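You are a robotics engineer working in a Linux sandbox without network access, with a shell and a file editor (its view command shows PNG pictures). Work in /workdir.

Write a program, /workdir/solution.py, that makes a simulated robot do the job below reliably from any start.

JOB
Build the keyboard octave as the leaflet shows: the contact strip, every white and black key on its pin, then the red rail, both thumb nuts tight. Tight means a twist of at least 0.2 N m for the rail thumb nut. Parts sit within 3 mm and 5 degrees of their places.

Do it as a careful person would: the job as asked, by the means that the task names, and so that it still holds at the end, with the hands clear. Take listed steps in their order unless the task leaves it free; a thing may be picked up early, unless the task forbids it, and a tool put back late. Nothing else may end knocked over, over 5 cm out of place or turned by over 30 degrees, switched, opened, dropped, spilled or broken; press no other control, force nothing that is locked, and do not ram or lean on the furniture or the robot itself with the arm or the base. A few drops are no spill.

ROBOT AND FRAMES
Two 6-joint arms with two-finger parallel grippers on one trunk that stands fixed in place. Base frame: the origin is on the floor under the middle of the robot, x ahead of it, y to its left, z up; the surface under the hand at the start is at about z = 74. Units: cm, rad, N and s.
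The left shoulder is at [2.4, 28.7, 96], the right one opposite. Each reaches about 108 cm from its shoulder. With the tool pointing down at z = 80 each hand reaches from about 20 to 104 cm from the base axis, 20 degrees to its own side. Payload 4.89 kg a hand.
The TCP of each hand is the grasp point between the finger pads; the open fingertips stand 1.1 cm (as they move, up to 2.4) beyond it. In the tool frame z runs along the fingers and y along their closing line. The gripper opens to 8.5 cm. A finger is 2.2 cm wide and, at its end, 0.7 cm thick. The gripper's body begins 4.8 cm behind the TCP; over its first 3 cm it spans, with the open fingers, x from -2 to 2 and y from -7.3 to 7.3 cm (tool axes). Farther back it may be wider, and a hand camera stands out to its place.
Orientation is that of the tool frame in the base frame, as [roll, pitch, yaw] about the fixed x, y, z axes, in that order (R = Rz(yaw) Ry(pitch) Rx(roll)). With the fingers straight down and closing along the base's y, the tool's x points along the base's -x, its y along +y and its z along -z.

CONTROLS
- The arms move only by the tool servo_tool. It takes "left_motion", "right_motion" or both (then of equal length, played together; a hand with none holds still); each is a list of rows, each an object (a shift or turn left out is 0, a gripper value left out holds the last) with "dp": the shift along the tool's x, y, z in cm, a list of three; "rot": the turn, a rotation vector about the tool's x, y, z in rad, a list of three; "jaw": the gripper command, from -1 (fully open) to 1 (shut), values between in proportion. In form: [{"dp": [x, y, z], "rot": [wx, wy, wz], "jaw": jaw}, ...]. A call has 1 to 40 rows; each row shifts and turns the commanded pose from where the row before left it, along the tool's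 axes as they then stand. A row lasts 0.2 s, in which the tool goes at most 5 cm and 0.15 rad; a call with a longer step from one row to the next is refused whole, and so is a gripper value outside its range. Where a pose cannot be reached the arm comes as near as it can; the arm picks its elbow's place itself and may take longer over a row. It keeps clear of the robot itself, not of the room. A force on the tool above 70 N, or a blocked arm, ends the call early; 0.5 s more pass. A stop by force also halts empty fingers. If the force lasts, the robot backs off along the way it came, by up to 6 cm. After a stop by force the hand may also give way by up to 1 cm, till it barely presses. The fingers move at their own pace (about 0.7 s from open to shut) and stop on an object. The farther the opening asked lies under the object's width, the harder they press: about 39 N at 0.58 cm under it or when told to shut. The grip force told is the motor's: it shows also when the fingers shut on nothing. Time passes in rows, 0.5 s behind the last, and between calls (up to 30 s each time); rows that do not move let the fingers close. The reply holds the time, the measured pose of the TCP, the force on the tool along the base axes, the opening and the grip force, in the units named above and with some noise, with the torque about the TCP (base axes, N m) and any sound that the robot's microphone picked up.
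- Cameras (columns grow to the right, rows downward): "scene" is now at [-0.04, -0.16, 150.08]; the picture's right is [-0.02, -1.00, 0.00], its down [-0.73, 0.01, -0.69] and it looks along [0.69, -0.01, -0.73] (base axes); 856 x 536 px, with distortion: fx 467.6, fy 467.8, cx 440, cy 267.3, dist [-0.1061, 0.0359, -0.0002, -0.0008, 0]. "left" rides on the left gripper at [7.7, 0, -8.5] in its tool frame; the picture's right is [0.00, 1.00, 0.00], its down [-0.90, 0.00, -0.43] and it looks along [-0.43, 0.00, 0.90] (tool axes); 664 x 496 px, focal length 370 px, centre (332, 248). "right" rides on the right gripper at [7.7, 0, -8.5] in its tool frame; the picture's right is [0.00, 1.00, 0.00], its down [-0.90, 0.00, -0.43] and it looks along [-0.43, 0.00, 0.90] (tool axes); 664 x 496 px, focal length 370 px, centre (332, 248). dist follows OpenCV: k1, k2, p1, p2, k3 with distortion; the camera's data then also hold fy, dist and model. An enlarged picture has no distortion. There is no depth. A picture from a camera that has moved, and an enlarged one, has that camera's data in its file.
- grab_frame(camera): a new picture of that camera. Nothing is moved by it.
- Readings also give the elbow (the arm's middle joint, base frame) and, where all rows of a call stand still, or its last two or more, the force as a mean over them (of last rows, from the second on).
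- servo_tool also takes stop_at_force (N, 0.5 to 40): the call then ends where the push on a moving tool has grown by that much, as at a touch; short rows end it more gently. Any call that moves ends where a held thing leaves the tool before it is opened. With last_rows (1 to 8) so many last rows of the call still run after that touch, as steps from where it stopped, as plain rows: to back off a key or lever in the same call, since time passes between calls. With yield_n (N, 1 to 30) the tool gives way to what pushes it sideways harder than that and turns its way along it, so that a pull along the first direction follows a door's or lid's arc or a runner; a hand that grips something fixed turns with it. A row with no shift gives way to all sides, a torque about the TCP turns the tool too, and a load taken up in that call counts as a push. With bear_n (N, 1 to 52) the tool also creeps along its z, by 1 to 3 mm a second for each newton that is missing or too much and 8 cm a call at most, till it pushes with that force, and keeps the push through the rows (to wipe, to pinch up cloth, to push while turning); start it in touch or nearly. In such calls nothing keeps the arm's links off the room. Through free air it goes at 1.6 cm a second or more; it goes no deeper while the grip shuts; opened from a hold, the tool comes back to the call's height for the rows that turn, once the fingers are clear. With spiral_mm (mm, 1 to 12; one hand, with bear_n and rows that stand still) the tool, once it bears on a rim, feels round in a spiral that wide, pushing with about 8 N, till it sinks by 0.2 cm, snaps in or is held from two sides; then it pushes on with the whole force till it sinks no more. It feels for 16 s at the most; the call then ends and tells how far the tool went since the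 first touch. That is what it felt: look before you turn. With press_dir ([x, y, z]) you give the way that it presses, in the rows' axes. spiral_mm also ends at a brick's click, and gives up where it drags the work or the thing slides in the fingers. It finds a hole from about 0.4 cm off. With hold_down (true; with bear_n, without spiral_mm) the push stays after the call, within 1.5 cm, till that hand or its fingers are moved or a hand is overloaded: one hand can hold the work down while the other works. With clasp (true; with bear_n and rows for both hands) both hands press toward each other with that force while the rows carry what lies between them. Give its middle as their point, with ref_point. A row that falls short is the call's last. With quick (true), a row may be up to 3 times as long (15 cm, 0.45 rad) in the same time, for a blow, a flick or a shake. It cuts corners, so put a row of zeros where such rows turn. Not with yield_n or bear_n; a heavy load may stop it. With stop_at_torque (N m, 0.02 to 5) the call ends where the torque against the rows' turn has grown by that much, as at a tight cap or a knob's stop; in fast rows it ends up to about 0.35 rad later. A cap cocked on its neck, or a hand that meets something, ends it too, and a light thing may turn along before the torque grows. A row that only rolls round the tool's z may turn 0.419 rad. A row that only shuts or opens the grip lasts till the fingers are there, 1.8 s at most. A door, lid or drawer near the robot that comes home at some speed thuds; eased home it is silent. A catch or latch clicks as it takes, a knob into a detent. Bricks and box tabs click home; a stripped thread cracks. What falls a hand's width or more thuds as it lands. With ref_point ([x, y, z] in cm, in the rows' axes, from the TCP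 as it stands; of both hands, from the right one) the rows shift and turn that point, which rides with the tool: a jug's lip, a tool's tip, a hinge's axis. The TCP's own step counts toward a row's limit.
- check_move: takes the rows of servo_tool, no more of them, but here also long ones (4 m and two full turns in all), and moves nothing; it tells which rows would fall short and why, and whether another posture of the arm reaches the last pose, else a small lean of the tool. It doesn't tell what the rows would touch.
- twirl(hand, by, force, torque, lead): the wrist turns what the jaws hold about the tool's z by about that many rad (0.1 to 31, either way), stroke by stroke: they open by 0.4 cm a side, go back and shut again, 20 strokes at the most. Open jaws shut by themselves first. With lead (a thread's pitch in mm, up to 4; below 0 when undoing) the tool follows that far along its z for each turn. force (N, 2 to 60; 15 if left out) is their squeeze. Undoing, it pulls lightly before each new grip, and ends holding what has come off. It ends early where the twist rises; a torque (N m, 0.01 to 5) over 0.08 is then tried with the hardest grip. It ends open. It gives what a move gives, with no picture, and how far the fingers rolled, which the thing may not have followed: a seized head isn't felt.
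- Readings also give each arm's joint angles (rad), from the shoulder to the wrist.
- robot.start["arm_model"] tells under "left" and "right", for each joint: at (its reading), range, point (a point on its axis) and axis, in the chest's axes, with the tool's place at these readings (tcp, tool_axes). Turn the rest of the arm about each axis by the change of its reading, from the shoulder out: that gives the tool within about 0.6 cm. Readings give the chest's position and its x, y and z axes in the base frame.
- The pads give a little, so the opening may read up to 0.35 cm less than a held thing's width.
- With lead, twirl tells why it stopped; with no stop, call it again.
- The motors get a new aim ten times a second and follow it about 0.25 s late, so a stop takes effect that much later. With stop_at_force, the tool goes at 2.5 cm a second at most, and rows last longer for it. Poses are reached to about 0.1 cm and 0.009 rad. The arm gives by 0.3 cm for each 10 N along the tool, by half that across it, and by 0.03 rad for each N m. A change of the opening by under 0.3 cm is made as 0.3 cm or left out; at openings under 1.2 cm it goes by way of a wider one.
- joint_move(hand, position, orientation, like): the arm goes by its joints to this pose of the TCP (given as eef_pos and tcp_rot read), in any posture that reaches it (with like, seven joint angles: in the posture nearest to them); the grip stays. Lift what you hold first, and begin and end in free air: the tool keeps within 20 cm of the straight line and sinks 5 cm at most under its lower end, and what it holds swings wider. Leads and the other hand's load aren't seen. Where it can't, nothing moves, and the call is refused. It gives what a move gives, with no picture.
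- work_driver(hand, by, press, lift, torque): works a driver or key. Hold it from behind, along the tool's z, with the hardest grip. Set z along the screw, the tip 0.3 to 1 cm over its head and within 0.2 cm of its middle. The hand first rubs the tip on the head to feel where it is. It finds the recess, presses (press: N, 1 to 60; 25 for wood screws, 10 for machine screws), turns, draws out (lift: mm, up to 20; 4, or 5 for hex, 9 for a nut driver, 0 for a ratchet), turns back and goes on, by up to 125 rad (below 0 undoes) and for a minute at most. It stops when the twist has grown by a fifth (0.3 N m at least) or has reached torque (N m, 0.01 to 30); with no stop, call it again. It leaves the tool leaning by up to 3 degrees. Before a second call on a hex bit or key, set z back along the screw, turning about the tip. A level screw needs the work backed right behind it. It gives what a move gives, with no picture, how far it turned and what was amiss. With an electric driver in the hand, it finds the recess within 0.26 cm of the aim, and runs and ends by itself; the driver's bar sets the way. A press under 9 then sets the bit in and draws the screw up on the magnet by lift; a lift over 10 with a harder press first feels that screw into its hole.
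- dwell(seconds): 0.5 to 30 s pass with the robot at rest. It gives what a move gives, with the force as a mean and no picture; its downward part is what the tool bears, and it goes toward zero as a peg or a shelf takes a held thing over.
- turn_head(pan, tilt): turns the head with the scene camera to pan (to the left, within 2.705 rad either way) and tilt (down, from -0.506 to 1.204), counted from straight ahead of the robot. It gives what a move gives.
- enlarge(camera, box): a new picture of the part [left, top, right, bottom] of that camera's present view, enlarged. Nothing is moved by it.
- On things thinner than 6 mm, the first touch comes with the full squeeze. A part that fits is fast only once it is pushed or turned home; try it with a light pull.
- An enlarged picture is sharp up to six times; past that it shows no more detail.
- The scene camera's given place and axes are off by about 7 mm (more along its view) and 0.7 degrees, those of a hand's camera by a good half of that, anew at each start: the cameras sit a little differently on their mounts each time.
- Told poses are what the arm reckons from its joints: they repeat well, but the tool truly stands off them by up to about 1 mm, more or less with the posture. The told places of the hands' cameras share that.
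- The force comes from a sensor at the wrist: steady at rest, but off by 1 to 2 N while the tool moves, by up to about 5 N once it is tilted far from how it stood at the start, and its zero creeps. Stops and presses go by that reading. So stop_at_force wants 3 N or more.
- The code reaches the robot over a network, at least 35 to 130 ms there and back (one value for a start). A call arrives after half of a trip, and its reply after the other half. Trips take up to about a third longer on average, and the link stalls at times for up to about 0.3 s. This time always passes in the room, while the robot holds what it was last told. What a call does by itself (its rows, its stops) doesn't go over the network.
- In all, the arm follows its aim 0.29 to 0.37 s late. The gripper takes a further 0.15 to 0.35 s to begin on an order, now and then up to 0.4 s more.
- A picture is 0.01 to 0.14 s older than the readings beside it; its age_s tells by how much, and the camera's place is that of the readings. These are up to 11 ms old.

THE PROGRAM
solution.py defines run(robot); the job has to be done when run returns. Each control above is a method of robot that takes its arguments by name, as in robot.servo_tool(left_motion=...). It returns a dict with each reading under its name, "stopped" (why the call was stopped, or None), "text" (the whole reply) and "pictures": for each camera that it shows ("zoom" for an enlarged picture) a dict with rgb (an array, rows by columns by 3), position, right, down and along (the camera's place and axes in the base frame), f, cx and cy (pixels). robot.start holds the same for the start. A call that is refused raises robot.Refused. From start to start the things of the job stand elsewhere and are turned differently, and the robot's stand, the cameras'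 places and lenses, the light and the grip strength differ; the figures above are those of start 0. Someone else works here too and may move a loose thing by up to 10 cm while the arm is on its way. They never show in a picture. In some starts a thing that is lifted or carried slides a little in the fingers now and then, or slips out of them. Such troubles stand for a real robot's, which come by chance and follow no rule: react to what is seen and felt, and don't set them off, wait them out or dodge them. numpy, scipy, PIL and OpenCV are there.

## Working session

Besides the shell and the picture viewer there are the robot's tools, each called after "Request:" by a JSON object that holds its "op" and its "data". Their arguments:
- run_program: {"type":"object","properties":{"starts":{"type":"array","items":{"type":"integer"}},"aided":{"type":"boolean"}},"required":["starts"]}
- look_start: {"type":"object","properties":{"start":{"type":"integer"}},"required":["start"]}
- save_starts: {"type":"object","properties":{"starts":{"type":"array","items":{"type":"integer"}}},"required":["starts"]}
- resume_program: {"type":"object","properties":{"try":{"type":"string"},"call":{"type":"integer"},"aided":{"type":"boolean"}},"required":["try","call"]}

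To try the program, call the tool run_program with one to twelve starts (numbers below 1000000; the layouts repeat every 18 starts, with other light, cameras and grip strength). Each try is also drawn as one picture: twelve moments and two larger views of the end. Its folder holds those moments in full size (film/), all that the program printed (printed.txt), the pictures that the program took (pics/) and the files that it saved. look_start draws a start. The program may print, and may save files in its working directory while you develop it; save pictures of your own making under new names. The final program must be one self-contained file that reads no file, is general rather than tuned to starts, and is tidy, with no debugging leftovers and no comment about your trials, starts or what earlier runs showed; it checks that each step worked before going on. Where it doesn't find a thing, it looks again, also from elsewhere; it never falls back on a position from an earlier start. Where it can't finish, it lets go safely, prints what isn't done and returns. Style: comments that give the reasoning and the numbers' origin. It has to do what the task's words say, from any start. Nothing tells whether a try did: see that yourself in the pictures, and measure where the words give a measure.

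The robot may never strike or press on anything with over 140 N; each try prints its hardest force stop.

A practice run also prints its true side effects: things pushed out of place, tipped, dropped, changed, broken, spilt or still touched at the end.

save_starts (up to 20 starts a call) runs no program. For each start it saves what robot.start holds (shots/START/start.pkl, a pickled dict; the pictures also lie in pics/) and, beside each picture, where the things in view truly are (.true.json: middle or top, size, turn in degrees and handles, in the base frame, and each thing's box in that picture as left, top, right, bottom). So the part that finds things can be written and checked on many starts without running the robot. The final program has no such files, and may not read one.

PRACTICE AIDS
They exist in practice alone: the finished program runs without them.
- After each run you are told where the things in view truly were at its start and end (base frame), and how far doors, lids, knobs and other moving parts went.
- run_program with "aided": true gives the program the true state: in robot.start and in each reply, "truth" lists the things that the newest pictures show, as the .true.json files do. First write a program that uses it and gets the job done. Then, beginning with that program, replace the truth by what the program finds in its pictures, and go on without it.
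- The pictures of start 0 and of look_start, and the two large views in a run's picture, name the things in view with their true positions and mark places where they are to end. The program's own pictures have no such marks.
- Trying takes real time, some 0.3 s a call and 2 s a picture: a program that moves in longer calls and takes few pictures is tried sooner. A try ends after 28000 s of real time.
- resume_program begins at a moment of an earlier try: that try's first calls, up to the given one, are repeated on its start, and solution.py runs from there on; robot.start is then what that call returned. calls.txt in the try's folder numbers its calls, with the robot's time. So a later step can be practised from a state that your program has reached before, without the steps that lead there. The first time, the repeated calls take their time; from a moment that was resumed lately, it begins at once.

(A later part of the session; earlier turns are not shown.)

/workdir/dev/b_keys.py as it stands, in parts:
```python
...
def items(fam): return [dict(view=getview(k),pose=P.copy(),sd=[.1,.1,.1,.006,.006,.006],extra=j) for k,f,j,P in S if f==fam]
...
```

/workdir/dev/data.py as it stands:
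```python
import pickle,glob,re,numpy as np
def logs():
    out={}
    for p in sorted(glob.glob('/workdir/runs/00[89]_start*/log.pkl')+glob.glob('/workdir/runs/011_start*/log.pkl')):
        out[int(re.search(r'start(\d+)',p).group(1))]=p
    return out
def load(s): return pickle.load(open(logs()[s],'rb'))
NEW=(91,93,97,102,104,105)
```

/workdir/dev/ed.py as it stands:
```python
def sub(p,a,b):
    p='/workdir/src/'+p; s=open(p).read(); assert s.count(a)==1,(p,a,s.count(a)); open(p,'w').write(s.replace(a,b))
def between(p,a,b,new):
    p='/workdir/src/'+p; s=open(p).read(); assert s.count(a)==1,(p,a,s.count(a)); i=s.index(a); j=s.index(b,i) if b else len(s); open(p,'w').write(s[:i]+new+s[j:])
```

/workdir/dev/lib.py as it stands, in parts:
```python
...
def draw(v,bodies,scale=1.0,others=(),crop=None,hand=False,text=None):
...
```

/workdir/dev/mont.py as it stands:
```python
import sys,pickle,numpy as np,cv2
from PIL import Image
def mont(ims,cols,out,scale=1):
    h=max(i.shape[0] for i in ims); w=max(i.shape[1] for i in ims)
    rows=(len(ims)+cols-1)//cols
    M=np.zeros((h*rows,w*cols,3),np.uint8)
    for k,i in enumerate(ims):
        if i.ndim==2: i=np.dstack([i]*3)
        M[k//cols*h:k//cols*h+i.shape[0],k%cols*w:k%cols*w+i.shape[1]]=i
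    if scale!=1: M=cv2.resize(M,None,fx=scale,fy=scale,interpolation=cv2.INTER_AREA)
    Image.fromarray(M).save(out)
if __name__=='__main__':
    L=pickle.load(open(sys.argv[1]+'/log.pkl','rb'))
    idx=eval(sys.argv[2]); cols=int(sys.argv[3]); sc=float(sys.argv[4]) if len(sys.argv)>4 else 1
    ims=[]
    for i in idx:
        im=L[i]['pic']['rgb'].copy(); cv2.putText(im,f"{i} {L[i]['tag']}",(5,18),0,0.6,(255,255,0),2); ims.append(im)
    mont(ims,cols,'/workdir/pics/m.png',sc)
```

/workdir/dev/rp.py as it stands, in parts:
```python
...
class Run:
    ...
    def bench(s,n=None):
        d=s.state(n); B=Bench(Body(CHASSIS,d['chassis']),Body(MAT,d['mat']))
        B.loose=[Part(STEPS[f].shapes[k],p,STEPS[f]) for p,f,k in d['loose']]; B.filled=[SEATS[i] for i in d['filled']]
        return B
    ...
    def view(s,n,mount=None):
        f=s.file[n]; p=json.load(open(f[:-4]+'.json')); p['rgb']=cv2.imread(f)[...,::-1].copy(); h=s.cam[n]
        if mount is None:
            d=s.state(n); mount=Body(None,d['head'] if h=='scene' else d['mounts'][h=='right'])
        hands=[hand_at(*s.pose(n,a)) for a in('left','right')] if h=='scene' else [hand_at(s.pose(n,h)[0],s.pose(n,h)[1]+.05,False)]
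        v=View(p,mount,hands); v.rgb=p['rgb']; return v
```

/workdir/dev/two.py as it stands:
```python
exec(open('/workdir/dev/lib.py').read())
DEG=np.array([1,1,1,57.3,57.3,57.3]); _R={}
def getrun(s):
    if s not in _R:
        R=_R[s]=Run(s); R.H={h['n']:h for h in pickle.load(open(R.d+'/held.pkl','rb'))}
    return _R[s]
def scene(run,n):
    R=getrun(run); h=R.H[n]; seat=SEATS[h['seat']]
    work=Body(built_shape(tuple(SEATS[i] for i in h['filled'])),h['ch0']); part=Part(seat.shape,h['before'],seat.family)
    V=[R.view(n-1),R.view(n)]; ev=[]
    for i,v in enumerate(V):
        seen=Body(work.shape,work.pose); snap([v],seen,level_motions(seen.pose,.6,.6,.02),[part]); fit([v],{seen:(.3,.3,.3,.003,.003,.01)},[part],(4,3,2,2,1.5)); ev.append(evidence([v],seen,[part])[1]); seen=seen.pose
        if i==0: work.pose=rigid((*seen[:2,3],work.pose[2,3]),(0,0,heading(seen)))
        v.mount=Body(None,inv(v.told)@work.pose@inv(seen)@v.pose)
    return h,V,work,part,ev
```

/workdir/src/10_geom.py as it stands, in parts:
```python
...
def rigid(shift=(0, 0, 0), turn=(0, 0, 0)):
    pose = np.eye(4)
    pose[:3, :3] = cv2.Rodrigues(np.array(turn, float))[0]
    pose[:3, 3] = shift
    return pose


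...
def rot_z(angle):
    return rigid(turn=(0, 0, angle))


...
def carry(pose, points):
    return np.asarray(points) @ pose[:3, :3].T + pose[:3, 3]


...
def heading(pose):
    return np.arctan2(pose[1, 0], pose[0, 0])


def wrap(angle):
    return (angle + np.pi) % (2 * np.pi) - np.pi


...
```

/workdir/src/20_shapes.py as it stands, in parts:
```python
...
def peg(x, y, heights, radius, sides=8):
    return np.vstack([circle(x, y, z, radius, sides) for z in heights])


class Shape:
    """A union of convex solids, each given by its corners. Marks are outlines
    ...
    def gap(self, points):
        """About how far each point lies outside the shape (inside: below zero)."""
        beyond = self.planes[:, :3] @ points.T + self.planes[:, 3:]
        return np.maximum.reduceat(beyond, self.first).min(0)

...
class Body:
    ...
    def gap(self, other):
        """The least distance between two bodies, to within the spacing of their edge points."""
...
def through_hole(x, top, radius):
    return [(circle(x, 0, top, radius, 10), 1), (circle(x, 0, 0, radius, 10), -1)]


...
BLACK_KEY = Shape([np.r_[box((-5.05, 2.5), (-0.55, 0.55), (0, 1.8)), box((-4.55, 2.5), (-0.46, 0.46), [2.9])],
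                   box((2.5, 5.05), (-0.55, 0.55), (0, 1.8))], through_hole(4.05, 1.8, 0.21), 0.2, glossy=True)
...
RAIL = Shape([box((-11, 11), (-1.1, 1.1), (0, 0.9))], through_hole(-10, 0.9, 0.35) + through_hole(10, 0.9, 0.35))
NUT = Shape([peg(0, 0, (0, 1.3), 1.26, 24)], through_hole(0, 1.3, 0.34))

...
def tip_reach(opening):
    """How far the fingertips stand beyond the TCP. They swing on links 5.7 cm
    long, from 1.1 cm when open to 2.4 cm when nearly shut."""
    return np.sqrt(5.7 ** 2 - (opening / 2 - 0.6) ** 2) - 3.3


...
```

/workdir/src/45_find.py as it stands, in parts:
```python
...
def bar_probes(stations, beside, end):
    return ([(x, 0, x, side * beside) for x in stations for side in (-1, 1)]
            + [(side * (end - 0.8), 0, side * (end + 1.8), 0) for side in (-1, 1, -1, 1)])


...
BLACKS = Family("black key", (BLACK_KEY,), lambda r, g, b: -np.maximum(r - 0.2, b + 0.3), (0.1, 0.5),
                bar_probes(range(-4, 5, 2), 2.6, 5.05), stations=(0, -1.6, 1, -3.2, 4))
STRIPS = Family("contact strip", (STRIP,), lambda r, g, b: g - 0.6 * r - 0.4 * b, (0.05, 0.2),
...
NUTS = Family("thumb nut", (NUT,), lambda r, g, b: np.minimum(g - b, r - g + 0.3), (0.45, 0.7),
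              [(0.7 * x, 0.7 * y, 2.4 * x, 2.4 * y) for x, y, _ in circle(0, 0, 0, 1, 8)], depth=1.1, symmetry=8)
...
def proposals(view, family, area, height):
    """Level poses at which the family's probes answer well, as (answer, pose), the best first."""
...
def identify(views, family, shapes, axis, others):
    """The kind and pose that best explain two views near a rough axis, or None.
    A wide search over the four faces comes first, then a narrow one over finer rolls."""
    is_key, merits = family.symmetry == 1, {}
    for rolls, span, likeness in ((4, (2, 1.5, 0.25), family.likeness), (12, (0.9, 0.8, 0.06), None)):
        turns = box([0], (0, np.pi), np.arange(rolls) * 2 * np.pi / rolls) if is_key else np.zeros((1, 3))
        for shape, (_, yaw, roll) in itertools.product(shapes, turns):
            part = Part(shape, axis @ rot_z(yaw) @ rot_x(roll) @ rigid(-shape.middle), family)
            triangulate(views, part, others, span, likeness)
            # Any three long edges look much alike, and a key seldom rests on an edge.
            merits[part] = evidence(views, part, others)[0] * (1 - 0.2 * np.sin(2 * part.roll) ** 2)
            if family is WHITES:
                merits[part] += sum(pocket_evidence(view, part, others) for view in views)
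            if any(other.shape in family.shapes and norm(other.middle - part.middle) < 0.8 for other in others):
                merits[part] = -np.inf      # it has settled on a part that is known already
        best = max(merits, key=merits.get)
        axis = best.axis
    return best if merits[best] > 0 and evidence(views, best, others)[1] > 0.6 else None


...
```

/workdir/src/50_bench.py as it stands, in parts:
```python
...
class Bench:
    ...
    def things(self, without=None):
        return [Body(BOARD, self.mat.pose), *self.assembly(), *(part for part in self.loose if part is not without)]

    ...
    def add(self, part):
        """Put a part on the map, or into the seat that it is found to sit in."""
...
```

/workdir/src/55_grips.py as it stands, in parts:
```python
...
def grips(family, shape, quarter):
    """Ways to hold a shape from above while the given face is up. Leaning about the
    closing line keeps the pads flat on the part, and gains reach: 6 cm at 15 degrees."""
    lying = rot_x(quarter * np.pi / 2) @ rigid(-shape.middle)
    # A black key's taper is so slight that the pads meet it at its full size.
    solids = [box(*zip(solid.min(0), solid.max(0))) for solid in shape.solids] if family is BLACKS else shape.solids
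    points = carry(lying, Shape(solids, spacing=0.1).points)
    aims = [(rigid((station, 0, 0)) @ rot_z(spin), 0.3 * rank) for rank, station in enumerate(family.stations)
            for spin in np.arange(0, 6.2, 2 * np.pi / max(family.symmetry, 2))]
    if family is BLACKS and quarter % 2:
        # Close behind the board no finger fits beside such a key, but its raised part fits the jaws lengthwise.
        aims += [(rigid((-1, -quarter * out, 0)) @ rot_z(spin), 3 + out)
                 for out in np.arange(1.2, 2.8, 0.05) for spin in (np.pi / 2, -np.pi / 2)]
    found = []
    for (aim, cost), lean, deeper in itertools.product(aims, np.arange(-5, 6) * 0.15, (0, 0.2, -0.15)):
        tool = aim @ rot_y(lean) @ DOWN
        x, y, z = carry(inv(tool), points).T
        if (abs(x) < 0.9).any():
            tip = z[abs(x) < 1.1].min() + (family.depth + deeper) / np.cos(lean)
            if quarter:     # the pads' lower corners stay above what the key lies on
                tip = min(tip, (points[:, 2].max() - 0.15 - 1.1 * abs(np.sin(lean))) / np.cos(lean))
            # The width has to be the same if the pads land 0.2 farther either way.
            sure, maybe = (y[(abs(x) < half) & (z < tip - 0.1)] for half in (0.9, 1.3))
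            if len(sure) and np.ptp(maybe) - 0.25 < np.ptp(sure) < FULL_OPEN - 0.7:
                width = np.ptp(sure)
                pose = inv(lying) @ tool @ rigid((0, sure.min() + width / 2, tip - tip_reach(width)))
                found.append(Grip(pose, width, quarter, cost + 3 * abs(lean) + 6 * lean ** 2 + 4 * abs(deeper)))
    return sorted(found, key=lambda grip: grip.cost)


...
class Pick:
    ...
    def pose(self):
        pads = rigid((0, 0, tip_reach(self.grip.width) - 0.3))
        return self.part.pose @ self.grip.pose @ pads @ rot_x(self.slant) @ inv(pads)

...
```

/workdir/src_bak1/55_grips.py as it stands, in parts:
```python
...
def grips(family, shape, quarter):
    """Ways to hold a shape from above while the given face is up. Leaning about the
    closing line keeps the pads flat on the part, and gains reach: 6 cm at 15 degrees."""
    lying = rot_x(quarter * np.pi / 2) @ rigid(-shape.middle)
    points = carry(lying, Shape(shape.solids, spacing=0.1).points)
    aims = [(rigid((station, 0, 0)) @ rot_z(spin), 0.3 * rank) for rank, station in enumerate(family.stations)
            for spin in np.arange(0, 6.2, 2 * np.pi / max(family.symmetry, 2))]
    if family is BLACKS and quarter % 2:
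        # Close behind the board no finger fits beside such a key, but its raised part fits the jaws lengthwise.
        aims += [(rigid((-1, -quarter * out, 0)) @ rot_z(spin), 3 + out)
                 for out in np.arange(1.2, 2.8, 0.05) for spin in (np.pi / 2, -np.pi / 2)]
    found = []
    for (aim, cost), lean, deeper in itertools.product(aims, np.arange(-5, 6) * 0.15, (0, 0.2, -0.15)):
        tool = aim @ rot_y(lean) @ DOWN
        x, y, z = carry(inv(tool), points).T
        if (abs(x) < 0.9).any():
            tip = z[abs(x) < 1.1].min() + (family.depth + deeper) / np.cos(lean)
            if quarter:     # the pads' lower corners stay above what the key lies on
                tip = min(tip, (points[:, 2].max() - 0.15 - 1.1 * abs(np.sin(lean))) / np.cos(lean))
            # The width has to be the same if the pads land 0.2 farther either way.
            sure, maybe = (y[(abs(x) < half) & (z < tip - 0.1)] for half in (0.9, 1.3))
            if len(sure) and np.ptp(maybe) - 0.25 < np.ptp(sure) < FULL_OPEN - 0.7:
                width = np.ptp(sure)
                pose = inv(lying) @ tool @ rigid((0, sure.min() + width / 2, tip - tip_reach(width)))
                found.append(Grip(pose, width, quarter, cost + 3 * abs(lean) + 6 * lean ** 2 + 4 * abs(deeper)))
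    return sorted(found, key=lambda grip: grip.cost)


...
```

```bash
cd /workdir; sed -n '1,36p' runs/016_start3/trace.txt | sed -E 's/stopped stopped in (.{60}).*(\[[^]]*\] \[[^]]*\])$/stop \1 \2/' | cut -c1-200; cat dev/worlds.py | head -30
```

```text
[22 36] bench [81.1   4.12 75.66] -0.002 [79.16  4.2  75.06] [array([-0.24,  0.11,  0.21,  0.26,  0.5 , -0.12]), array([ 0.08, -0.37,  0.12, -0.19, -0.19,  0.4 ])]
[22 36] state saved; filled 0
[22 36] survey contact strip
[28 50] inspect black key [ 85.91 -39.8 ] -> []
[32 58] inspect black key [ 94.16 -33.55] -> [('black key0 [ 95.15 -34.08  76.51] h-28 r0 p0', 'true loose black  [95.1, -34.2, 76.5] yaw-118.0 tilt0')]
[36 64] inspect thumb nut [ 75.66 -30.05] -> [('thumb nut0 [ 76.06 -30.39  75.71] h3 r0 p0', 'true rail thumb n [76.0, -30.5, 75.7] yaw-90.0 tilt0')]
[40 68] inspect thumb nut [ 68.66 -30.05] -> [('thumb nut0 [ 69.08 -30.4   75.71] h-2 r0 p-0', 'true rail thumb n [69.0, -30.5, 75.7] yaw-90.0 tilt0')]
[44 73] inspect white key [ 72.41 -23.55] -> [('white key0 [ 72.09 -23.87  75.96] h2 r0 p0', 'true right notche [72.0, -24.0, 76.0] yaw-88.0 tilt0')]
[48 86] inspect black key [ 96.16 -22.05] -> [('black key0 [ 98.37 -22.52  74.56] h-97 r-90 p0', 'true loose black  [98.3, -22.6, 74.6] yaw4.0 tilt90')]
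[52 92] inspect black key [ 89.66 -20.55] -> [('black key0 [ 90.24 -20.81  76.51] h49 r0 p0', 'true loose black  [90.2, -20.9, 76.5] yaw-41.0 tilt0')]
[56 98] inspect white key [ 72.16 -18.05] -> [('white key1 [ 72.1  -18.36  75.96] h-2 r0 p0', 'true twice notche [72.0, -18.5, 76.0] yaw-92.0 tilt0')]
[60 110] inspect white key [ 72.41 -12.55] -> [('white key1 [ 72.07 -12.88  75.96] h3 r0 p0', 'true twice notche [72.0, -13.0, 76.0] yaw-87.0 tilt0')]
[64 121] inspect black key [66.16 -5.8 ] -> [('black key0 [66.1  -5.81 76.51] h-141 r0 p0', 'true loose black  [66.0, -5.9, 76.5] yaw129.0 tilt0')]
[69 132] inspect white key [60.16 10.95] -> [('white key2 [59.81 10.95 75.71] h-29 r0 p6', 'true left notched [59.8, 10.9, 75.7] yaw-118.0 tilt7')]
[73 144] inspect white key [72.41 26.7 ] -> [('white key2 [72.02 26.57 75.96] h2 r0 p-0', 'true left notched [72.0, 26.5, 76.0] yaw-88.0 tilt0')]
[77 158] inspect rail [91.66 29.7 ] -> [('rail0 [91.01 29.57 76.56] h90 r0 p-0', 'true red hinge ra [91.0, 29.5, 76.5] yaw-90.0 tilt0')]
[81 162] inspect contact strip [85.16 29.7 ] -> [('contact strip0 [84.95 29.54 76.33] h90 r0 p0', 'true contact stri [85.0, 29.5, 76.6] yaw-90.0 tilt0')]
[85 168] inspect white key [72.41 32.45] -> [('white key1 [72.01 32.05 75.96] h-2 r0 p-0', 'true twice notche [72.0, 32.0, 76.0] yaw-92.0 tilt0')]
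[89 177] inspect white key [72.66 38.2 ] -> [('white key0 [72.03 37.57 75.96] h3 r0 p0', 'true right notche [72.0, 37.5, 76.0] yaw-87.0 tilt0')]
[89 177]  missing [0, 0, 1, 0, 0] mat [79.05  4.08 75.03]
[89 177] state saved; filled 0
[89 177] take contact strip0 [84.95 29.54 76.33] h90 r0 p0 l x0.0 z-0.10 lean0.00 fl0 sl0.00 pl0.60 w2.00
[93 194]   took: refit [ 0.06 -0.05  0.   -0.02 -0.04  0.06] open 2.00 off [-0.02  0.02 -0.02 -0.22  0.27  0.1 ] true contact stri [85.0, 29.5, 76.6] yaw-90.0 tilt0
[94 195] insert contact strip [1.7 0.  0. ]
[97 199]   load [-0.02  0.01  0.04 -0.14 -0.18 -0.08] ev [0.84 0.8  0.97 0.93] REL [ 0.03  0.08  3.59  0.07 -0.35 -0.07] ch [80.99  4.08] -0.1 open 2.00 [82.7, 4.0, 79.7] yaw-90.0 tilt1
[101 204]   load [-0.01 -0.02  0.19 -0.04  0.72  0.05] ev [0.85 0.72 0.92 0.94] REL [ 0.03  0.03  0.47 -0.83  0.27  0.06] ch [81.    4.03] -0.1 open 2.00 [82.7, 3.9, 76.4] yaw-90.0 tilt0
[105 212]    stop row 10 (left hand): the force on the tool changed by as much [82.74, 4.02, 79.0] [-0.8, 0.1, 1.5]
[106 213]   pressed 0.51
[106 213] state saved; filled 1
[106 213] take white key1 [ 72.07 -12.88  75.96] h3 r0 p0 r x1.0 z1.05 lean0.00 fl0 sl0.00 pl0.60 w1.09
[111 225]   took: refit [ 0.02 -0.01  0.01 -0.   -0.05 -0.01] open 1.12 off [-0.02 -0.05  0.    0.2   0.05 -0.23] true twice notche [72.0, -13.0, 76.0] yaw-87.0 tilt1
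[112 227] insert white key A [ 0.   -4.71  1.  ]
[115 229]   load [-0.04  0.08  0.06 -0.03  0.37 -0.13] ev [1.   1.   0.84 0.87] REL [-0.2  -0.02  3.83 -0.07  0.2  -0.22] ch [81.11  4.11] 0.0 open 1.08 80.8, -0.8, 81.4] yaw-90.0 tilt1
[119 235]   load [-0.04  0.09  0.08  0.02  0.46 -0.04] ev [1.   1.   0.82 0.86] REL [-0.02  0.02  0.06 -0.01  0.34  0.31] ch [81.1  4.1] 0.0 open 1.08 81.0, -0.7, 77.6] yaw-90.0 tilt1
[123 243]    stop row 14 (right hand): the force on the tool changed by as muc [82.13, -0.69, 80.85] [0.2, 0.1, 0.8]
[124 244]   pressed 0.01
# true start worlds of the 18 layouts (headings of keys on their sides from the pictures)
import json
def world(s):
    T=json.load(open(glob.glob(f'/workdir/shots/{s}/pics/*scene*.true.json')[0]))['things']
    st=[t for t in T if 'strip' in t['name']][0]['centre']; C=np.array([st[0]-4,st[1]-25.5,75.65])
    B=Bench(Body(CHASSIS,rigid(C)),Body(MAT,rigid(C+[-2,0,-.6])))
    SH={'right':(WHITES,RIGHT_NOTCHED),'twice':(WHITES,TWICE_NOTCHED),'left':(WHITES,LEFT_NOTCHED),'loose':(BLACKS,BLACK_KEY),'contact':(STRIPS,STRIP),'red':(RAILS,RAIL),'rail':(NUTS,NUT)}
    SIDE={(2,0):(-114,90,0),(11,0):(48,90,0),(1,0):(-102,90,-3),(7,0):(70,-90,-3),(12,0):(-79,90,0),(14,0):(82,90,0),(15,0):(-89,-90,0),(3,0):(-97,-90,0),(3,1):(-106,-90,0)}
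    for t in T:
        k=t['name'].split()[0]
        if k not in SH: continue
        f,sh=SH[k]; c=np.array(t['centre']); h=t['yaw']+(0 if f in (STRIPS,RAILS) else 90); roll=0; pitch=0
        if t['tilt']==90:
            key=(s,int(s==3 and c[1]<-30))
            if key in SIDE: h,roll,pitch=SIDE[key]
            else: print('side?',s,t); h,roll=t['yaw'],90
        elif t['tilt']==30: h,roll,pitch=-83,-30,-4
        elif t['tilt']>0:
            d=np.array([np.cos(np.radians(h)),np.sin(np.radians(h))]); m=C[:2]-[2,0]
            out=lambda p:(abs(p-m)-[17,39]).max()
            pitch=t['tilt']*(1 if out(c[:2]+4*d)<out(c[:2]-4*d) else -1)
        if f is STRIPS: c=c-[0,0,.25]
        p=Part(sh,rigid(c,(0,0,np.radians(h)))@rot_y(-np.radians(pitch))@rot_x(np.radians(roll))@rigid(-sh.middle),f)
        B.lay(p); B.loose.append(p)
    return B
class FakeRobot:
    def __init__(s,n): s.start=pickle.load(open(f'/workdir/shots/{n}/start.pkl','rb'))
class Blue:
    def project(s,p): return p
    def colours(s,p):
```

```bash
cd /workdir; export OMP_NUM_THREADS=1; grep -n -A14 "survey black key" runs/016_start3/trace.txt | head -16 | cut -c1-200; cat > dev/tmp.py <<'E'
exec(open('/workdir/dev/lib.py').read())
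R=Run('016_start3'); ns=[n for n in R.file if 22<n<30]; print([(n,R.cam[n]) for n in ns])
B=R.bench(22); V=[R.view(n) for n in (26,28)]; seen=[]
for v in V:
    P=proposals(v,BLACKS,(71,101,-55,-25),76.3); print([(round(a,2),p[:2,3],round(np.degrees(heading(p)))) for a,p in P]); seen.append(min((p for a,p in P),key=lambda p:norm(p[:2,3]-[87,-40])))
turn = heading(seen[0]) + wrap(2 * (heading(seen[1]) - heading(seen[0]))) / 4
axis = rigid((seen[0][:3, 3] + seen[1][:3, 3]) / 2, (0, 0, turn))
O=[t for t in B.things() if t.gap(Body(BLACK_KEY,axis))<4]
log=[]; ev0=evidence
def evidence(views,b,o=()):
    r=ev0(views,b,o); log.append((r,b)); return r
print(identify(V,BLACKS,[BLACK_KEY],axis,O))
log.sort(key=lambda l:-l[0][0])
for r,b in log[:6]: print(np.round(r,2),b.middle,np.degrees([heading(b.pose),b.roll]))
mont([draw(v,[log[0][1]],1.0,O) for v in V],2,'/tmp/a.png')
E
python dev/tmp.py
```

```text
99:[254 480] survey black key
100-[260 489] inspect black key [ 86.05 -39.67] -> []
101-[263 498] inspect black key [48.05 22.08] -> []
102-[263 498] SWEEP
103-[284 529] inspect black key [ 86.8  -39.17] -> []
104-[289 542] inspect black key [88.8  34.83] -> []
105-[294 552] inspect black key [83.3  -4.17] -> [('black key0 [83.97 -3.09 77.36] h180 r-58 p0', 'true left notched [81.1, -3.1, 77.6] yaw-90.0 tilt0')]
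106-[294 552]  missing [0, 0, 0, 0, 0] mat [79.05  4.08 75.03]
107-[294 552] state saved; filled 8
108-[294 552] take black key0 [66.1  -5.81 76.51] h-141 r0 p0 r x-0.0 z2.15 lean0.00 fl0 sl0.00 pl0.60 w1.10
109-[298 564]   took: refit [-0.08  0.07 -0.   -0.05  0.1   0.07] open 1.08 off [ 0.04 -0.    0.03 -0.14 -0.1   0.23] true loose black  [66.1, -5.9, 76.6] yaw129.0 tilt2
110-[299 565] insert black key A sharp [ 2.45 -5.89  1.  ]
111-[302 570]   load [ 0.34  0.07  0.05 -0.19 -0.15  0.08] ev [0.99 0.74 0.98 0.93] REL [ 0.19 -0.09  3.83 -0.1   0.14 -0.07] ch [81.12  4.11] 0.1 open 1.08 83.6, -2.0, 82.0] yaw-90.0 tilt2
112-[306 576]   load [ 0.24  0.06  0.13 -0.04  0.29 -0.06] ev [1.   0.   0.95 0.95] REL [-0.11  0.05  0.17  0.05  0.41 -0.16] ch [81.14  4.09] 0.0 open 1.08 83.5, -1.9, 78.3] yaw-90.0 tilt2
113-[310 585]    stopped stopped in row 12 (right hand): the force on the tool changed by as much as was asked; the commanded pose now lies on the row's line, as far along as the tool got [83.33, -1.8
--
[(24, 'scene'), (26, 'right'), (28, 'right')]
[(np.float64(0.96), array([ 87.25, -40.5 ]), 80), (np.float64(0.88), array([ 94.5, -34. ]), 148), (np.float64(0.64), array([ 91.75, -35.25]), 16), (np.float64(0.62), array([ 94.25, -30.  ]), 64), (np.float64(0.58), array([ 75.75, -25.25]), 0), (np.float64(0.48), array([ 96.25, -30.25]), 92), (np.float64(0.46), array([ 84.  , -35.75]), 176), (np.float64(0.43), array([ 91.5, -26. ]), 172), (np.float64(0.42), array([ 90.5, -37.5]), 44), (np.float64(0.42), array([ 84.75, -44.25]), 56), (np.float64(0.41), array([ 90.75, -29.5 ]), 108), (np.float64(0.4), array([ 85.25, -38.5 ]), 136), (np.float64(0.4), array([ 74.5 , -28.75]), 128), (np.float64(0.37), array([ 89., -34.]), 20), (np.float64(0.35), array([ 88.25, -32.25]), 176), (np.float64(0.35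), array([ 99.25, -34.5 ]), 4), (np.float64(0.35), array([ 86.5, -47. ]), 96), (np.float64(0.35), array([ 99.5 , -38.25]), 124), (np.float64(0.34), array([ 90.75, -40.75]), 12), (np.float64(0.33), array([ 99.75, -25.5 ]), 8)]
[(np.float64(0.99), array([ 89. , -41.5]), 72), (np.float64(0.9), array([ 94.75, -34.  ]), 148), (np.float64(0.63), array([ 93.5, -36. ]), 16), (np.float64(0.62), array([ 86.25, -36.5 ]), 172), (np.float64(0.54), array([ 90.75, -29.25]), 116), (np.float64(0.51), array([ 90.5 , -34.75]), 72), (np.float64(0.47), array([ 96.25, -31.  ]), 88), (np.float64(0.43), array([ 85.5 , -45.75]), 32), (np.float64(0.4), array([ 92.  , -26.25]), 172), (np.float64(0.4), array([ 92.5, -38.5]), 36), (np.float64(0.39), array([ 87., -39.]), 136), (np.float64(0.39), array([ 94., -30.]), 52), (np.float64(0.38), array([ 88.25, -34.25]), 28), (np.float64(0.37), array([100.75, -36.5 ]), 172), (np.float64(0.36), array([ 88., -48.]), 96), (np.float64(0.34), array([ 85.5 , -25.25]), 172), (np.float64(0.33), array([ 79.5, -36. ]), 172), (np.float64(0.32), array([ 91.75, -43.5 ]), 8), (np.float64(0.31), array([ 88.75, -31.25]), 176), (np.float64(0.3), array([ 90.5 , -45.75]), 116)]
None
[34.34  0.37] [ 88.867 -39.61   74.388] [-90.317  29.54 ]
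[34.34  0.37] [ 88.867 -39.61   74.388] [-90.317  29.54 ]
[21.97  0.41] [ 89.064 -39.806  74.209] [  87.802 -179.665]
[21.46  0.4 ] [ 88.938 -39.649  74.425] [-92.279   3.069]
[17.64  0.47] [ 89.34  -39.563  74.233] [-91.83  -88.888]
[17.05  0.37] [ 88.659 -39.724  74.241] [ 88.688 -87.074]
```

View /tmp/a.png

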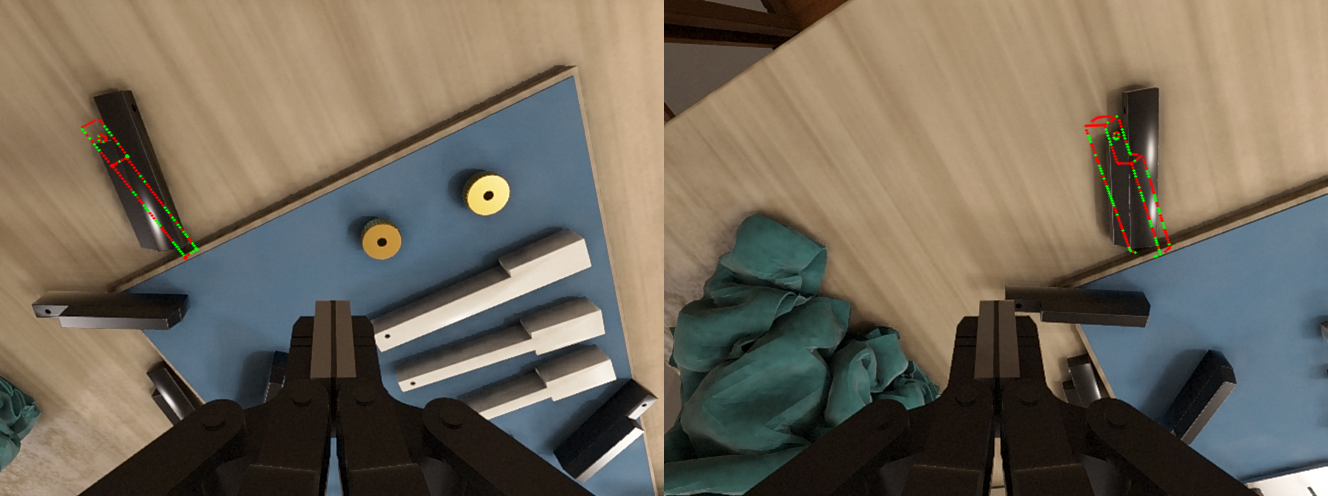

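```bash
cd /workdir; export OMP_NUM_THREADS=1; cat > dev/tmp.py <<'E'
exec(open('/workdir/dev/two.py').read())
ims=[]
for run in ('016_start18','016_start37'):
    R=getrun(run); ns=[n for n,h in R.H.items() if h['seat']>=14]; print(run,ns)
    for n in ns[::2]:
        h,V,work,part,ev=scene(run,n); part.pose=h['tool']@inv(h['grip'])
        ims+=[draw(V[0],[part],4,[work],crop=170),draw(V[1],[part],4,[work],crop=170)]
mont(ims,4,'/tmp/a.png')
E
python dev/tmp.py
```

```text
016_start18 [472, 476, 489, 494]
016_start37 [590, 595, 609, 614]
```

View /tmp/a.png

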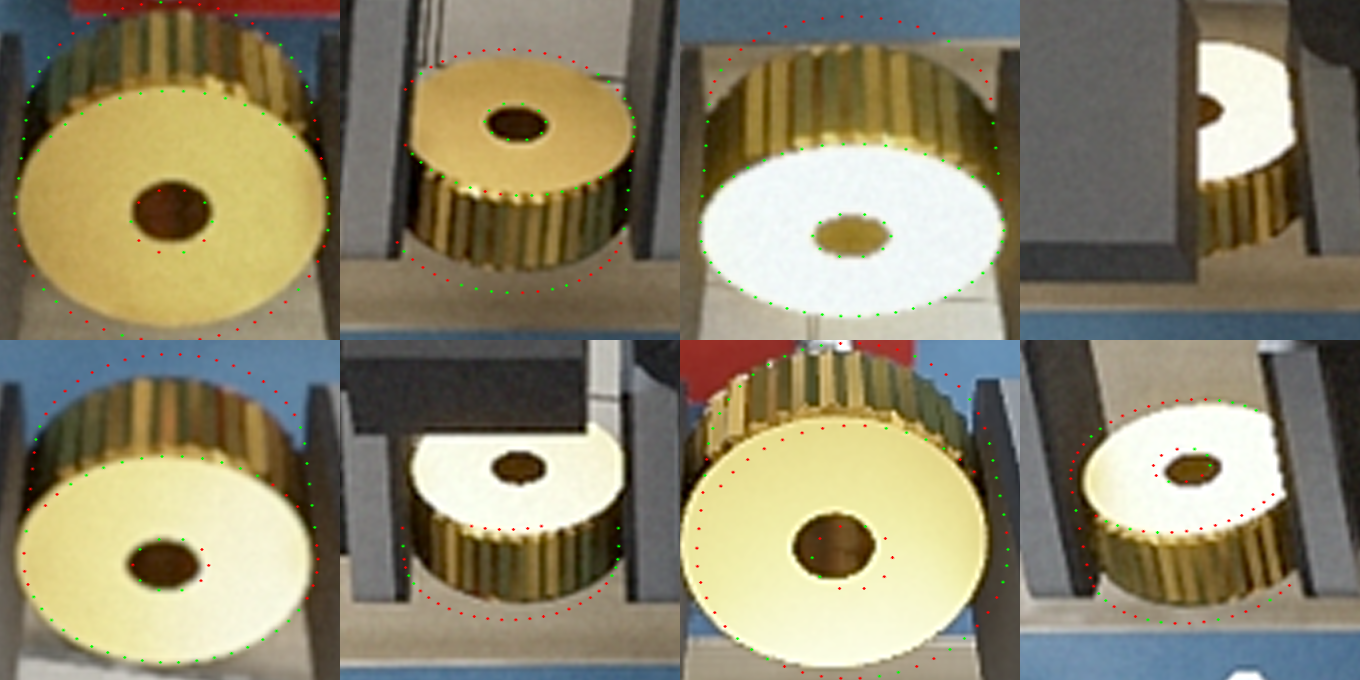

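```bash
cd /workdir; for s in 14 18 37 41; do echo "== $s"; cat runs/016_start$s/printed.txt | grep -E "Setback|tight|Not done" | uniq -c | cut -c1-170 | head -12; done; f(){ sed -n "$2" runs/016_start$1/trace.txt | sed -E 's/stopped stopped in (.{60}).*(\[[^]]*\] \[[^]]*\])$/stop \1 \2/' | cut -c1-215; }; f 18 125,138p; f 41 155,170p; grep -n "left the tool" runs/0{08,09,11,12,13,14}*/trace.txt | wc -l
```

```text
== 14
      1 Setback: the right arm did not arrive: stopped in row 5 (right hand): the held thing left the tool; the commanded pose is now the measured one
      1 Setback: the fingers missed a white key
      1 Setback: the black key A sharp does not go onto its pins
      2 Setback: the right arm did not arrive: stopped in row 3 (right hand): the held thing left the tool; the commanded pose is now the measured one
      4 Setback: no part can be gripped as it lies
      1 Not done: black key D sharp, rail, left thumb nut, right thumb nut, tightening the left thumb nut, tightening the right thumb nut
== 18
      1 Setback: the right arm did not arrive: stopped in row 3 (right hand): the held thing left the tool; the commanded pose is now the measured one
      1 Setback: the fingers missed a black key
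      1 Setback: the black key G sharp has slid too far in the fingers
      1 The left thumb nut is tight at 0.31 N m.
     12 Setback: the right thumb nut does not get tight
      1 Not done: tightening the right thumb nut
== 37
      1 Setback: the black key G sharp does not go onto its pins
      1 Setback: the black key C sharp does not go onto its pins
      1 Setback: the rail has slid too far in the fingers
     12 Setback: a move was refused: row 1 steps farther than a row can; nothing moved
      1 Not done: tightening the left thumb nut, tightening the right thumb nut
== 41
      1 Setback: the chassis is not where it was
      1 Setback: the right thumb nut did not go down
      1 The left thumb nut is tight at 0.51 N m.
      6 Setback: the right thumb nut does not get tight
[303 580] insert black key G sharp [ 2.45 -3.54  1.  ]
[306 584]   load [-0.32 -0.01  1.06 -0.29  0.6   0.17] ev [0.99 1.   0.97 0.95] REL [-0.4   0.11  4.85 -0.38  0.6   0.23] ch [80.84 -1.  ] 0.2 open 1.12 83.1, -4.4, 82.9] yaw-90.0 tilt0
[306 584]   ! insert the black key G sharp has slid too far in the fingers
[306 584] recover
[311 594]   chassis [80.84 -1.  ]
[311 594] put_down right
[313 606]    stop row 19 (right hand): the force on the tool changed by as muc [71.29, 15.04, 78.68] [-0.3, 0.4, 0.7]
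[315 609] state saved; filled 9
[315 609] survey black key
[320 619] inspect black key [71.02 15.06] -> [('black key0 [71.16 14.99 76.47] h-0 r0 p0', 'true loose black  [71.2, 15.0, 76.5] yaw-90.0 tilt0')]
[320 619]  missing [0, 0, 0, 0, 0] mat [78.92 -1.02 75.02]
[320 619] state saved; filled 9
[320 619] take black key0 [71.16 14.99 76.47] h-0 r0 p0 l x-0.0 z2.15 lean0.00 fl0 sl0.00 pl0.60 w1.10
[324 628]   took: refit [-0.01 -0.03 -0.    0.01  0.03 -0.13] open 1.08 off [-0.01 -0.05 -0.01 -0.02 -0.31  0.01] true loose black  [71.2, 15.0, 76.6] yaw-90.0 tilt4
[371 642] insert black key D sharp [2.45 3.54 1.  ]
[374 646]   load [-0.14 -0.   -0.05  0.24  0.01 -0.34] ev [0.99 0.98 0.86 0.94] REL [-0.05 -0.03  3.77  0.22 -0.33 -0.29] ch [85.97  9.04] -0.3 open 1.08 88.4, 12.5, 81.9] yaw-90.0 tilt1
[378 653]   ! measure_load the chassis is not where it was
[378 653] trace failed measure_load KeyError('ml')
[378 653]   ! insert the chassis is not where it was
[378 653] recover
[383 662]   chassis [85.97  9.04]
[383 662] put_down left
[385 673]    stop row 18 (left hand): the force on the tool changed by as much [74.07, -6.84, 79.59] [-0.5, -0.6, 0.5]
[387 676] state saved; filled 11
[387 676] survey black key
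[392 686] inspect black key [73.93 -6.87] -> [('black key0 [73.92 -6.67 76.43] h0 r0 p-0', 'true loose black  [73.9, -6.9, 76.5] yaw-90.0 tilt0')]
[392 686]  missing [0, 0, 0, 0, 0] mat [84.    9.14 74.99]
[392 686] state saved; filled 11
[392 686] take black key0 [73.92 -6.67 76.43] h0 r0 p-0 l x-0.0 z2.15 lean0.00 fl0 sl0.00 pl0.60 w1.10
[397 700]   took: refit [ 0.16 -0.18  0.   -0.03 -0.07 -0.18] open 1.08 off [-0.12 -0.    0.   -0.06  0.35 -0.24] true loose black  [73.9, -6.9, 76.6] yaw-90.0 tilt1
0grep: runs/008*/trace.txt: No such file or directory
grep: runs/009*/trace.txt: No such file or directory
grep: runs/011*/trace.txt: No such file or directory
```

```bash
cd /workdir; export OMP_NUM_THREADS=1; rm -rf src_bak2; cp -r src src_bak2; cat > /tmp/e1.py <<'E'
exec(open('/workdir/dev/ed.py').read())
sub('20_shapes.py',"NUT = Shape([peg(0, 0, (0, 1.3), 1.26, 24)], through_hole(0, 1.3, 0.34))",
 "NUT = Shape([peg(0, 0, (0.3, 1.3), 1.24, 24), peg(0, 0, (0, 0.3), 0.7)], through_hole(0, 1.3, 0.32), spacing=0.2)")
sub('45_find.py',"""                bar_probes(range(-4, 5, 2), 2.6, 5.05), stations=(0, -1.6, 1, -3.2, 4))""",
"""                bar_probes(range(-4, 5, 2), 2.6, 5.05), stations=(0, -1.6, 1, -3.2, 4),
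                depth=1.65)     # below its taper, on which it would roll by up to 5 degrees""")
sub('45_find.py',"""            if any(other.shape in family.shapes and norm(other.middle - part.middle) < 0.8 for other in others):
                merits[part] = -np.inf      # it has settled on a part that is known already
""","""            core = carry(part.pose, 0.6 * shape.hull + 0.4 * shape.middle)
            if sum((other.shape.gap(carry(inv(other.pose), core)) < -0.1).mean() for other in others) > 0.2:
                merits[part] = -np.inf      # it has settled on edges of things that are known already
""")
between('55_grips.py',"    # A black key's taper is so slight","    aims = [","    points = carry(lying, Shape(shape.solids, spacing=0.1).points)\n")
between('55_grips.py',"        # Close behind the board no finger","    found = []","""        # Close behind the board no finger fits beside such a key, but its raised part fits the jaws lengthwise:
        # a little askew, so that one pad passes its tail and the other reaches below its sloping front.
        aims += [(rigid((-1.2, -quarter * out, 0)) @ rot_z(spin - quarter * 0.2), 3 + out)
                 for out in np.arange(0.6, 2.0, 0.05) for spin in (np.pi / 2, -np.pi / 2)]
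""")
E
python /tmp/e1.py; cat > dev/tmp.py <<'E'
exec(open('/workdir/dev/lib.py').read())
for q in (1,-1):
    G=[g for g in grips(BLACKS,BLACK_KEY,q) if g.width>5]; print(q,len(G))
    seen=set()
    for g in G:
        lean=round(float(g.pose[2,2]),2)
        if (lean,g.pose[0,1]>0) in seen: continue
        seen.add((lean,g.pose[0,1]>0)); t=tip_reach(g.width)
        print(' cost %.1f w %.2f'%(g.cost,g.width),lean,[carry(g.pose,[0,s*g.width/2,t]).round(2) for s in(-1,1)])
for g in grips(BLACKS,BLACK_KEY,0)[:8]: print('%.2f %.2f'%(g.cost,g.width),carry(g.pose,[0,0,tip_reach(g.width)]),g.pose[0,2].round(2))
for g in grips(NUTS,NUT,0)[:40:8]: print('%.2f %.2f'%(g.cost,g.width),carry(g.pose,[0,0,tip_reach(g.width)]),g.pose[2,2].round(2))
E
python dev/tmp.py; cat dev/t_plan.py
```

```text
1 654
 cost 4.1 w 7.79 -0.0 [array([ 2.42, -0.4 ,  3.28]), array([-5.21, -0.4 ,  1.74])]
 cost 4.1 w 7.79 0.0 [array([-5.21, -0.4 ,  1.74]), array([ 2.42, -0.4 ,  3.28])]
 cost 4.6 w 7.79 -0.15 [array([ 2.44, -0.24,  3.2 ]), array([-5.19, -0.24,  1.65])]
 cost 4.6 w 7.79 -0.15 [array([-5.19, -0.24,  1.65]), array([ 2.44, -0.24,  3.2 ])]
 cost 4.8 w 7.79 0.15 [array([ 2.4 , -0.24,  3.42]), array([-5.24, -0.24,  1.87])]
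 cost 4.8 w 7.79 0.15 [array([-5.24, -0.24,  1.87]), array([ 2.4 , -0.24,  3.42])]
 cost 5.4 w 7.79 -0.29 [array([ 2.45, -0.07,  3.17]), array([-5.19, -0.07,  1.62])]
 cost 5.4 w 7.79 -0.29 [array([-5.19, -0.07,  1.62]), array([ 2.45, -0.07,  3.17])]
 cost 5.8 w 7.79 0.29 [array([ 2.37, -0.07,  3.55]), array([-5.26, -0.07,  2.  ])]
 cost 5.8 w 7.79 0.29 [array([-5.26, -0.07,  2.  ]), array([ 2.37, -0.07,  3.55])]
 cost 6.5 w 7.79 -0.43 [array([2.44, 0.08, 3.18]), array([-5.19,  0.08,  1.63])]
 cost 6.5 w 7.79 -0.43 [array([-5.19,  0.08,  1.63]), array([2.44, 0.08, 3.18])]
 cost 7.1 w 7.79 0.43 [array([2.35, 0.08, 3.63]), array([-5.28,  0.08,  2.08])]
 cost 7.1 w 7.79 0.43 [array([-5.28,  0.08,  2.08]), array([2.35, 0.08, 3.63])]
 cost 7.6 w 7.75 -0.55 [array([2.49, 0.22, 2.95]), array([-5.1 ,  0.22,  1.41])]
 cost 7.6 w 7.75 -0.55 [array([-5.1 ,  0.22,  1.41]), array([2.49, 0.22, 2.95])]
 cost 8.7 w 7.79 0.55 [array([2.34, 0.22, 3.71]), array([-5.3 ,  0.22,  2.17])]
 cost 8.7 w 7.79 0.55 [array([-5.3 ,  0.22,  2.17]), array([2.34, 0.22, 3.71])]
 cost 9.2 w 6.35 -0.67 [array([1.17, 0.35, 2.86]), array([-5.06,  0.35,  1.6 ])]
 cost 9.2 w 6.35 -0.67 [array([-5.06,  0.35,  1.6 ]), array([1.17, 0.35, 2.86])]
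-1 654
 cost 4.1 w 7.79 0.0 [array([2.42, 0.4 , 3.28]), array([-5.21,  0.4 ,  1.74])]
 cost 4.1 w 7.79 -0.0 [array([-5.21,  0.4 ,  1.74]), array([2.42, 0.4 , 3.28])]
 cost 4.6 w 7.79 -0.15 [array([2.44, 0.24, 3.2 ]), array([-5.19,  0.24,  1.65])]
 cost 4.6 w 7.79 -0.15 [array([-5.19,  0.24,  1.65]), array([2.44, 0.24, 3.2 ])]
 cost 4.8 w 7.79 0.15 [array([2.4 , 0.24, 3.42]), array([-5.24,  0.24,  1.87])]
 cost 4.8 w 7.79 0.15 [array([-5.24,  0.24,  1.87]), array([2.4 , 0.24, 3.42])]
 cost 5.4 w 7.79 -0.29 [array([2.45, 0.07, 3.17]), array([-5.19,  0.07,  1.62])]
 cost 5.4 w 7.79 -0.29 [array([-5.19,  0.07,  1.62]), array([2.45, 0.07, 3.17])]
 cost 5.8 w 7.79 0.29 [array([2.37, 0.07, 3.55]), array([-5.26,  0.07,  2.  ])]
 cost 5.8 w 7.79 0.29 [array([-5.26,  0.07,  2.  ]), array([2.37, 0.07, 3.55])]
 cost 6.5 w 7.79 -0.43 [array([ 2.44, -0.08,  3.18]), array([-5.19, -0.08,  1.63])]
 cost 6.5 w 7.79 -0.43 [array([-5.19, -0.08,  1.63]), array([ 2.44, -0.08,  3.18])]
 cost 7.1 w 7.79 0.43 [array([ 2.35, -0.08,  3.63]), array([-5.28, -0.08,  2.08])]
 cost 7.1 w 7.79 0.43 [array([-5.28, -0.08,  2.08]), array([ 2.35, -0.08,  3.63])]
 cost 7.6 w 7.75 -0.55 [array([ 2.49, -0.22,  2.95]), array([-5.1 , -0.22,  1.41])]
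 cost 7.6 w 7.75 -0.55 [array([-5.1 , -0.22,  1.41]), array([ 2.49, -0.22,  2.95])]
 cost 8.7 w 7.79 0.55 [array([ 2.34, -0.22,  3.71]), array([-5.3 , -0.22,  2.17])]
 cost 8.7 w 7.79 0.55 [array([-5.3 , -0.22,  2.17]), array([ 2.34, -0.22,  3.71])]
 cost 9.2 w 6.35 -0.67 [array([ 1.17, -0.35,  2.86]), array([-5.06, -0.35,  1.6 ])]
 cost 9.2 w 6.35 -0.67 [array([-5.06, -0.35,  1.6 ]), array([ 1.17, -0.35,  2.86])]
0.00 1.10 [0.   0.   1.25] 0.0
0.00 1.10 [-0.    0.    1.25] -0.0
0.30 1.10 [-1.6   0.    1.25] 0.0
0.30 1.10 [-1.6   0.    1.25] -0.0
0.58 1.10 [0.006 0.    1.413] 0.15
0.58 1.10 [-0.007  0.     1.404] -0.15
0.58 1.10 [-0.007  0.     1.404] -0.15
0.58 1.10 [ 0.006 -0.     1.413] 0.15
0.00 2.48 [0.  0.  0.2] -1.0
0.58 2.48 [0.043 0.    0.363] -0.99
0.58 2.48 [-0.043  0.     0.363] -0.99
0.60 2.48 [0.   0.   0.35] -1.0
0.80 2.48 [0. 0. 0.] -1.0
exec(open('/workdir/dev/lib.py').read()); exec(open('/workdir/dev/worlds.py').read())
for s in eval(sys.argv[1]):
    B=world(s); arms=[Arm(FakeRobot(s),n) for n in ('left','right')]; V=Blue(); V.B=B; T0=time.time()
    print('== layout',s,B.chassis.pose[:2,3])
    for fam in STEPS:
        for it in range(14):
            if not B.open_seats(fam): break
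            parts=sorted((p for p in B.loose if p.family is fam),key=lambda p:norm(p.middle-B.chassis.middle)); t0=time.time()
            plan=next(filter(None,(direct_plan(B,arms,p) for p in parts)),None)
            if plan:
                pick,seat,place=plan; h=release_height(B,seat,B.chassis.pose@place@pick.grip.pose,pick.grip.width)
                B.loose.remove(pick.part); B.filled.append(seat)
                if pick.grip.cost>.9 or pick.slant or pick.play<.5 or time.time()-t0>3: print('  ',seat.name,pick.part.middle.round(0)[:2],gdesc(pick),'drop%.1f'%h,'%.0fs'%(time.time()-t0))
                if fam is NUTS:
                    a,g,st,en,tu=stroke_plan(B,arms,seat); 
                    if tu<.2 or st-en<5: print('   strokes',a.name,round(np.arcsin(g.pose[0,2]),2),round(st-en,1))
                continue
            done=False
            for part in parts:
                plan=part.quarter and handover_plan(B,V,arms,part)
                if plan:
                    a,b,pose=plan; spot=put_down_plan(B,V,arms,b.arm,part,b.grip)
                    print('   HANDOVER',part.middle.round(0)[:2],gdesc(a),'|',gdesc(b),pose[:2,3].round(0),None if spot is None else (spot[:2,3].round(0),round(heading(spot),1)),'%.0fs'%(time.time()-t0))
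                    if spot is not None: part.pose=spot; done=True
                    break
                ob=B.obstacles(part)
                for pick in itertools.islice((k for k in picks(arms,part,.6) if k.clear_of(ob)),20):
                    spot=put_down_plan(B,V,arms,pick.arm,part,pick.grip)
                    if spot is not None:
                        print('   RESTAGE',part.middle.round(0)[:2],round(heading(part.pose),1),gdesc(pick),spot[:2,3].round(0),round(heading(spot),1),'%.0fs'%(time.time()-t0)); part.pose=spot; done=True; break
                if done: break
            if not done:
                print('   STUCK',fam.name,[(p.middle.round(1),round(heading(p.pose),2),p.quarter) for p in parts],'%.0fs'%(time.time()-t0))
                for p in parts: B.loose.remove(p)
                B.filled+=B.open_seats(fam)
    print('   total %.0fs'%(time.time()-T0),flush=True)
```

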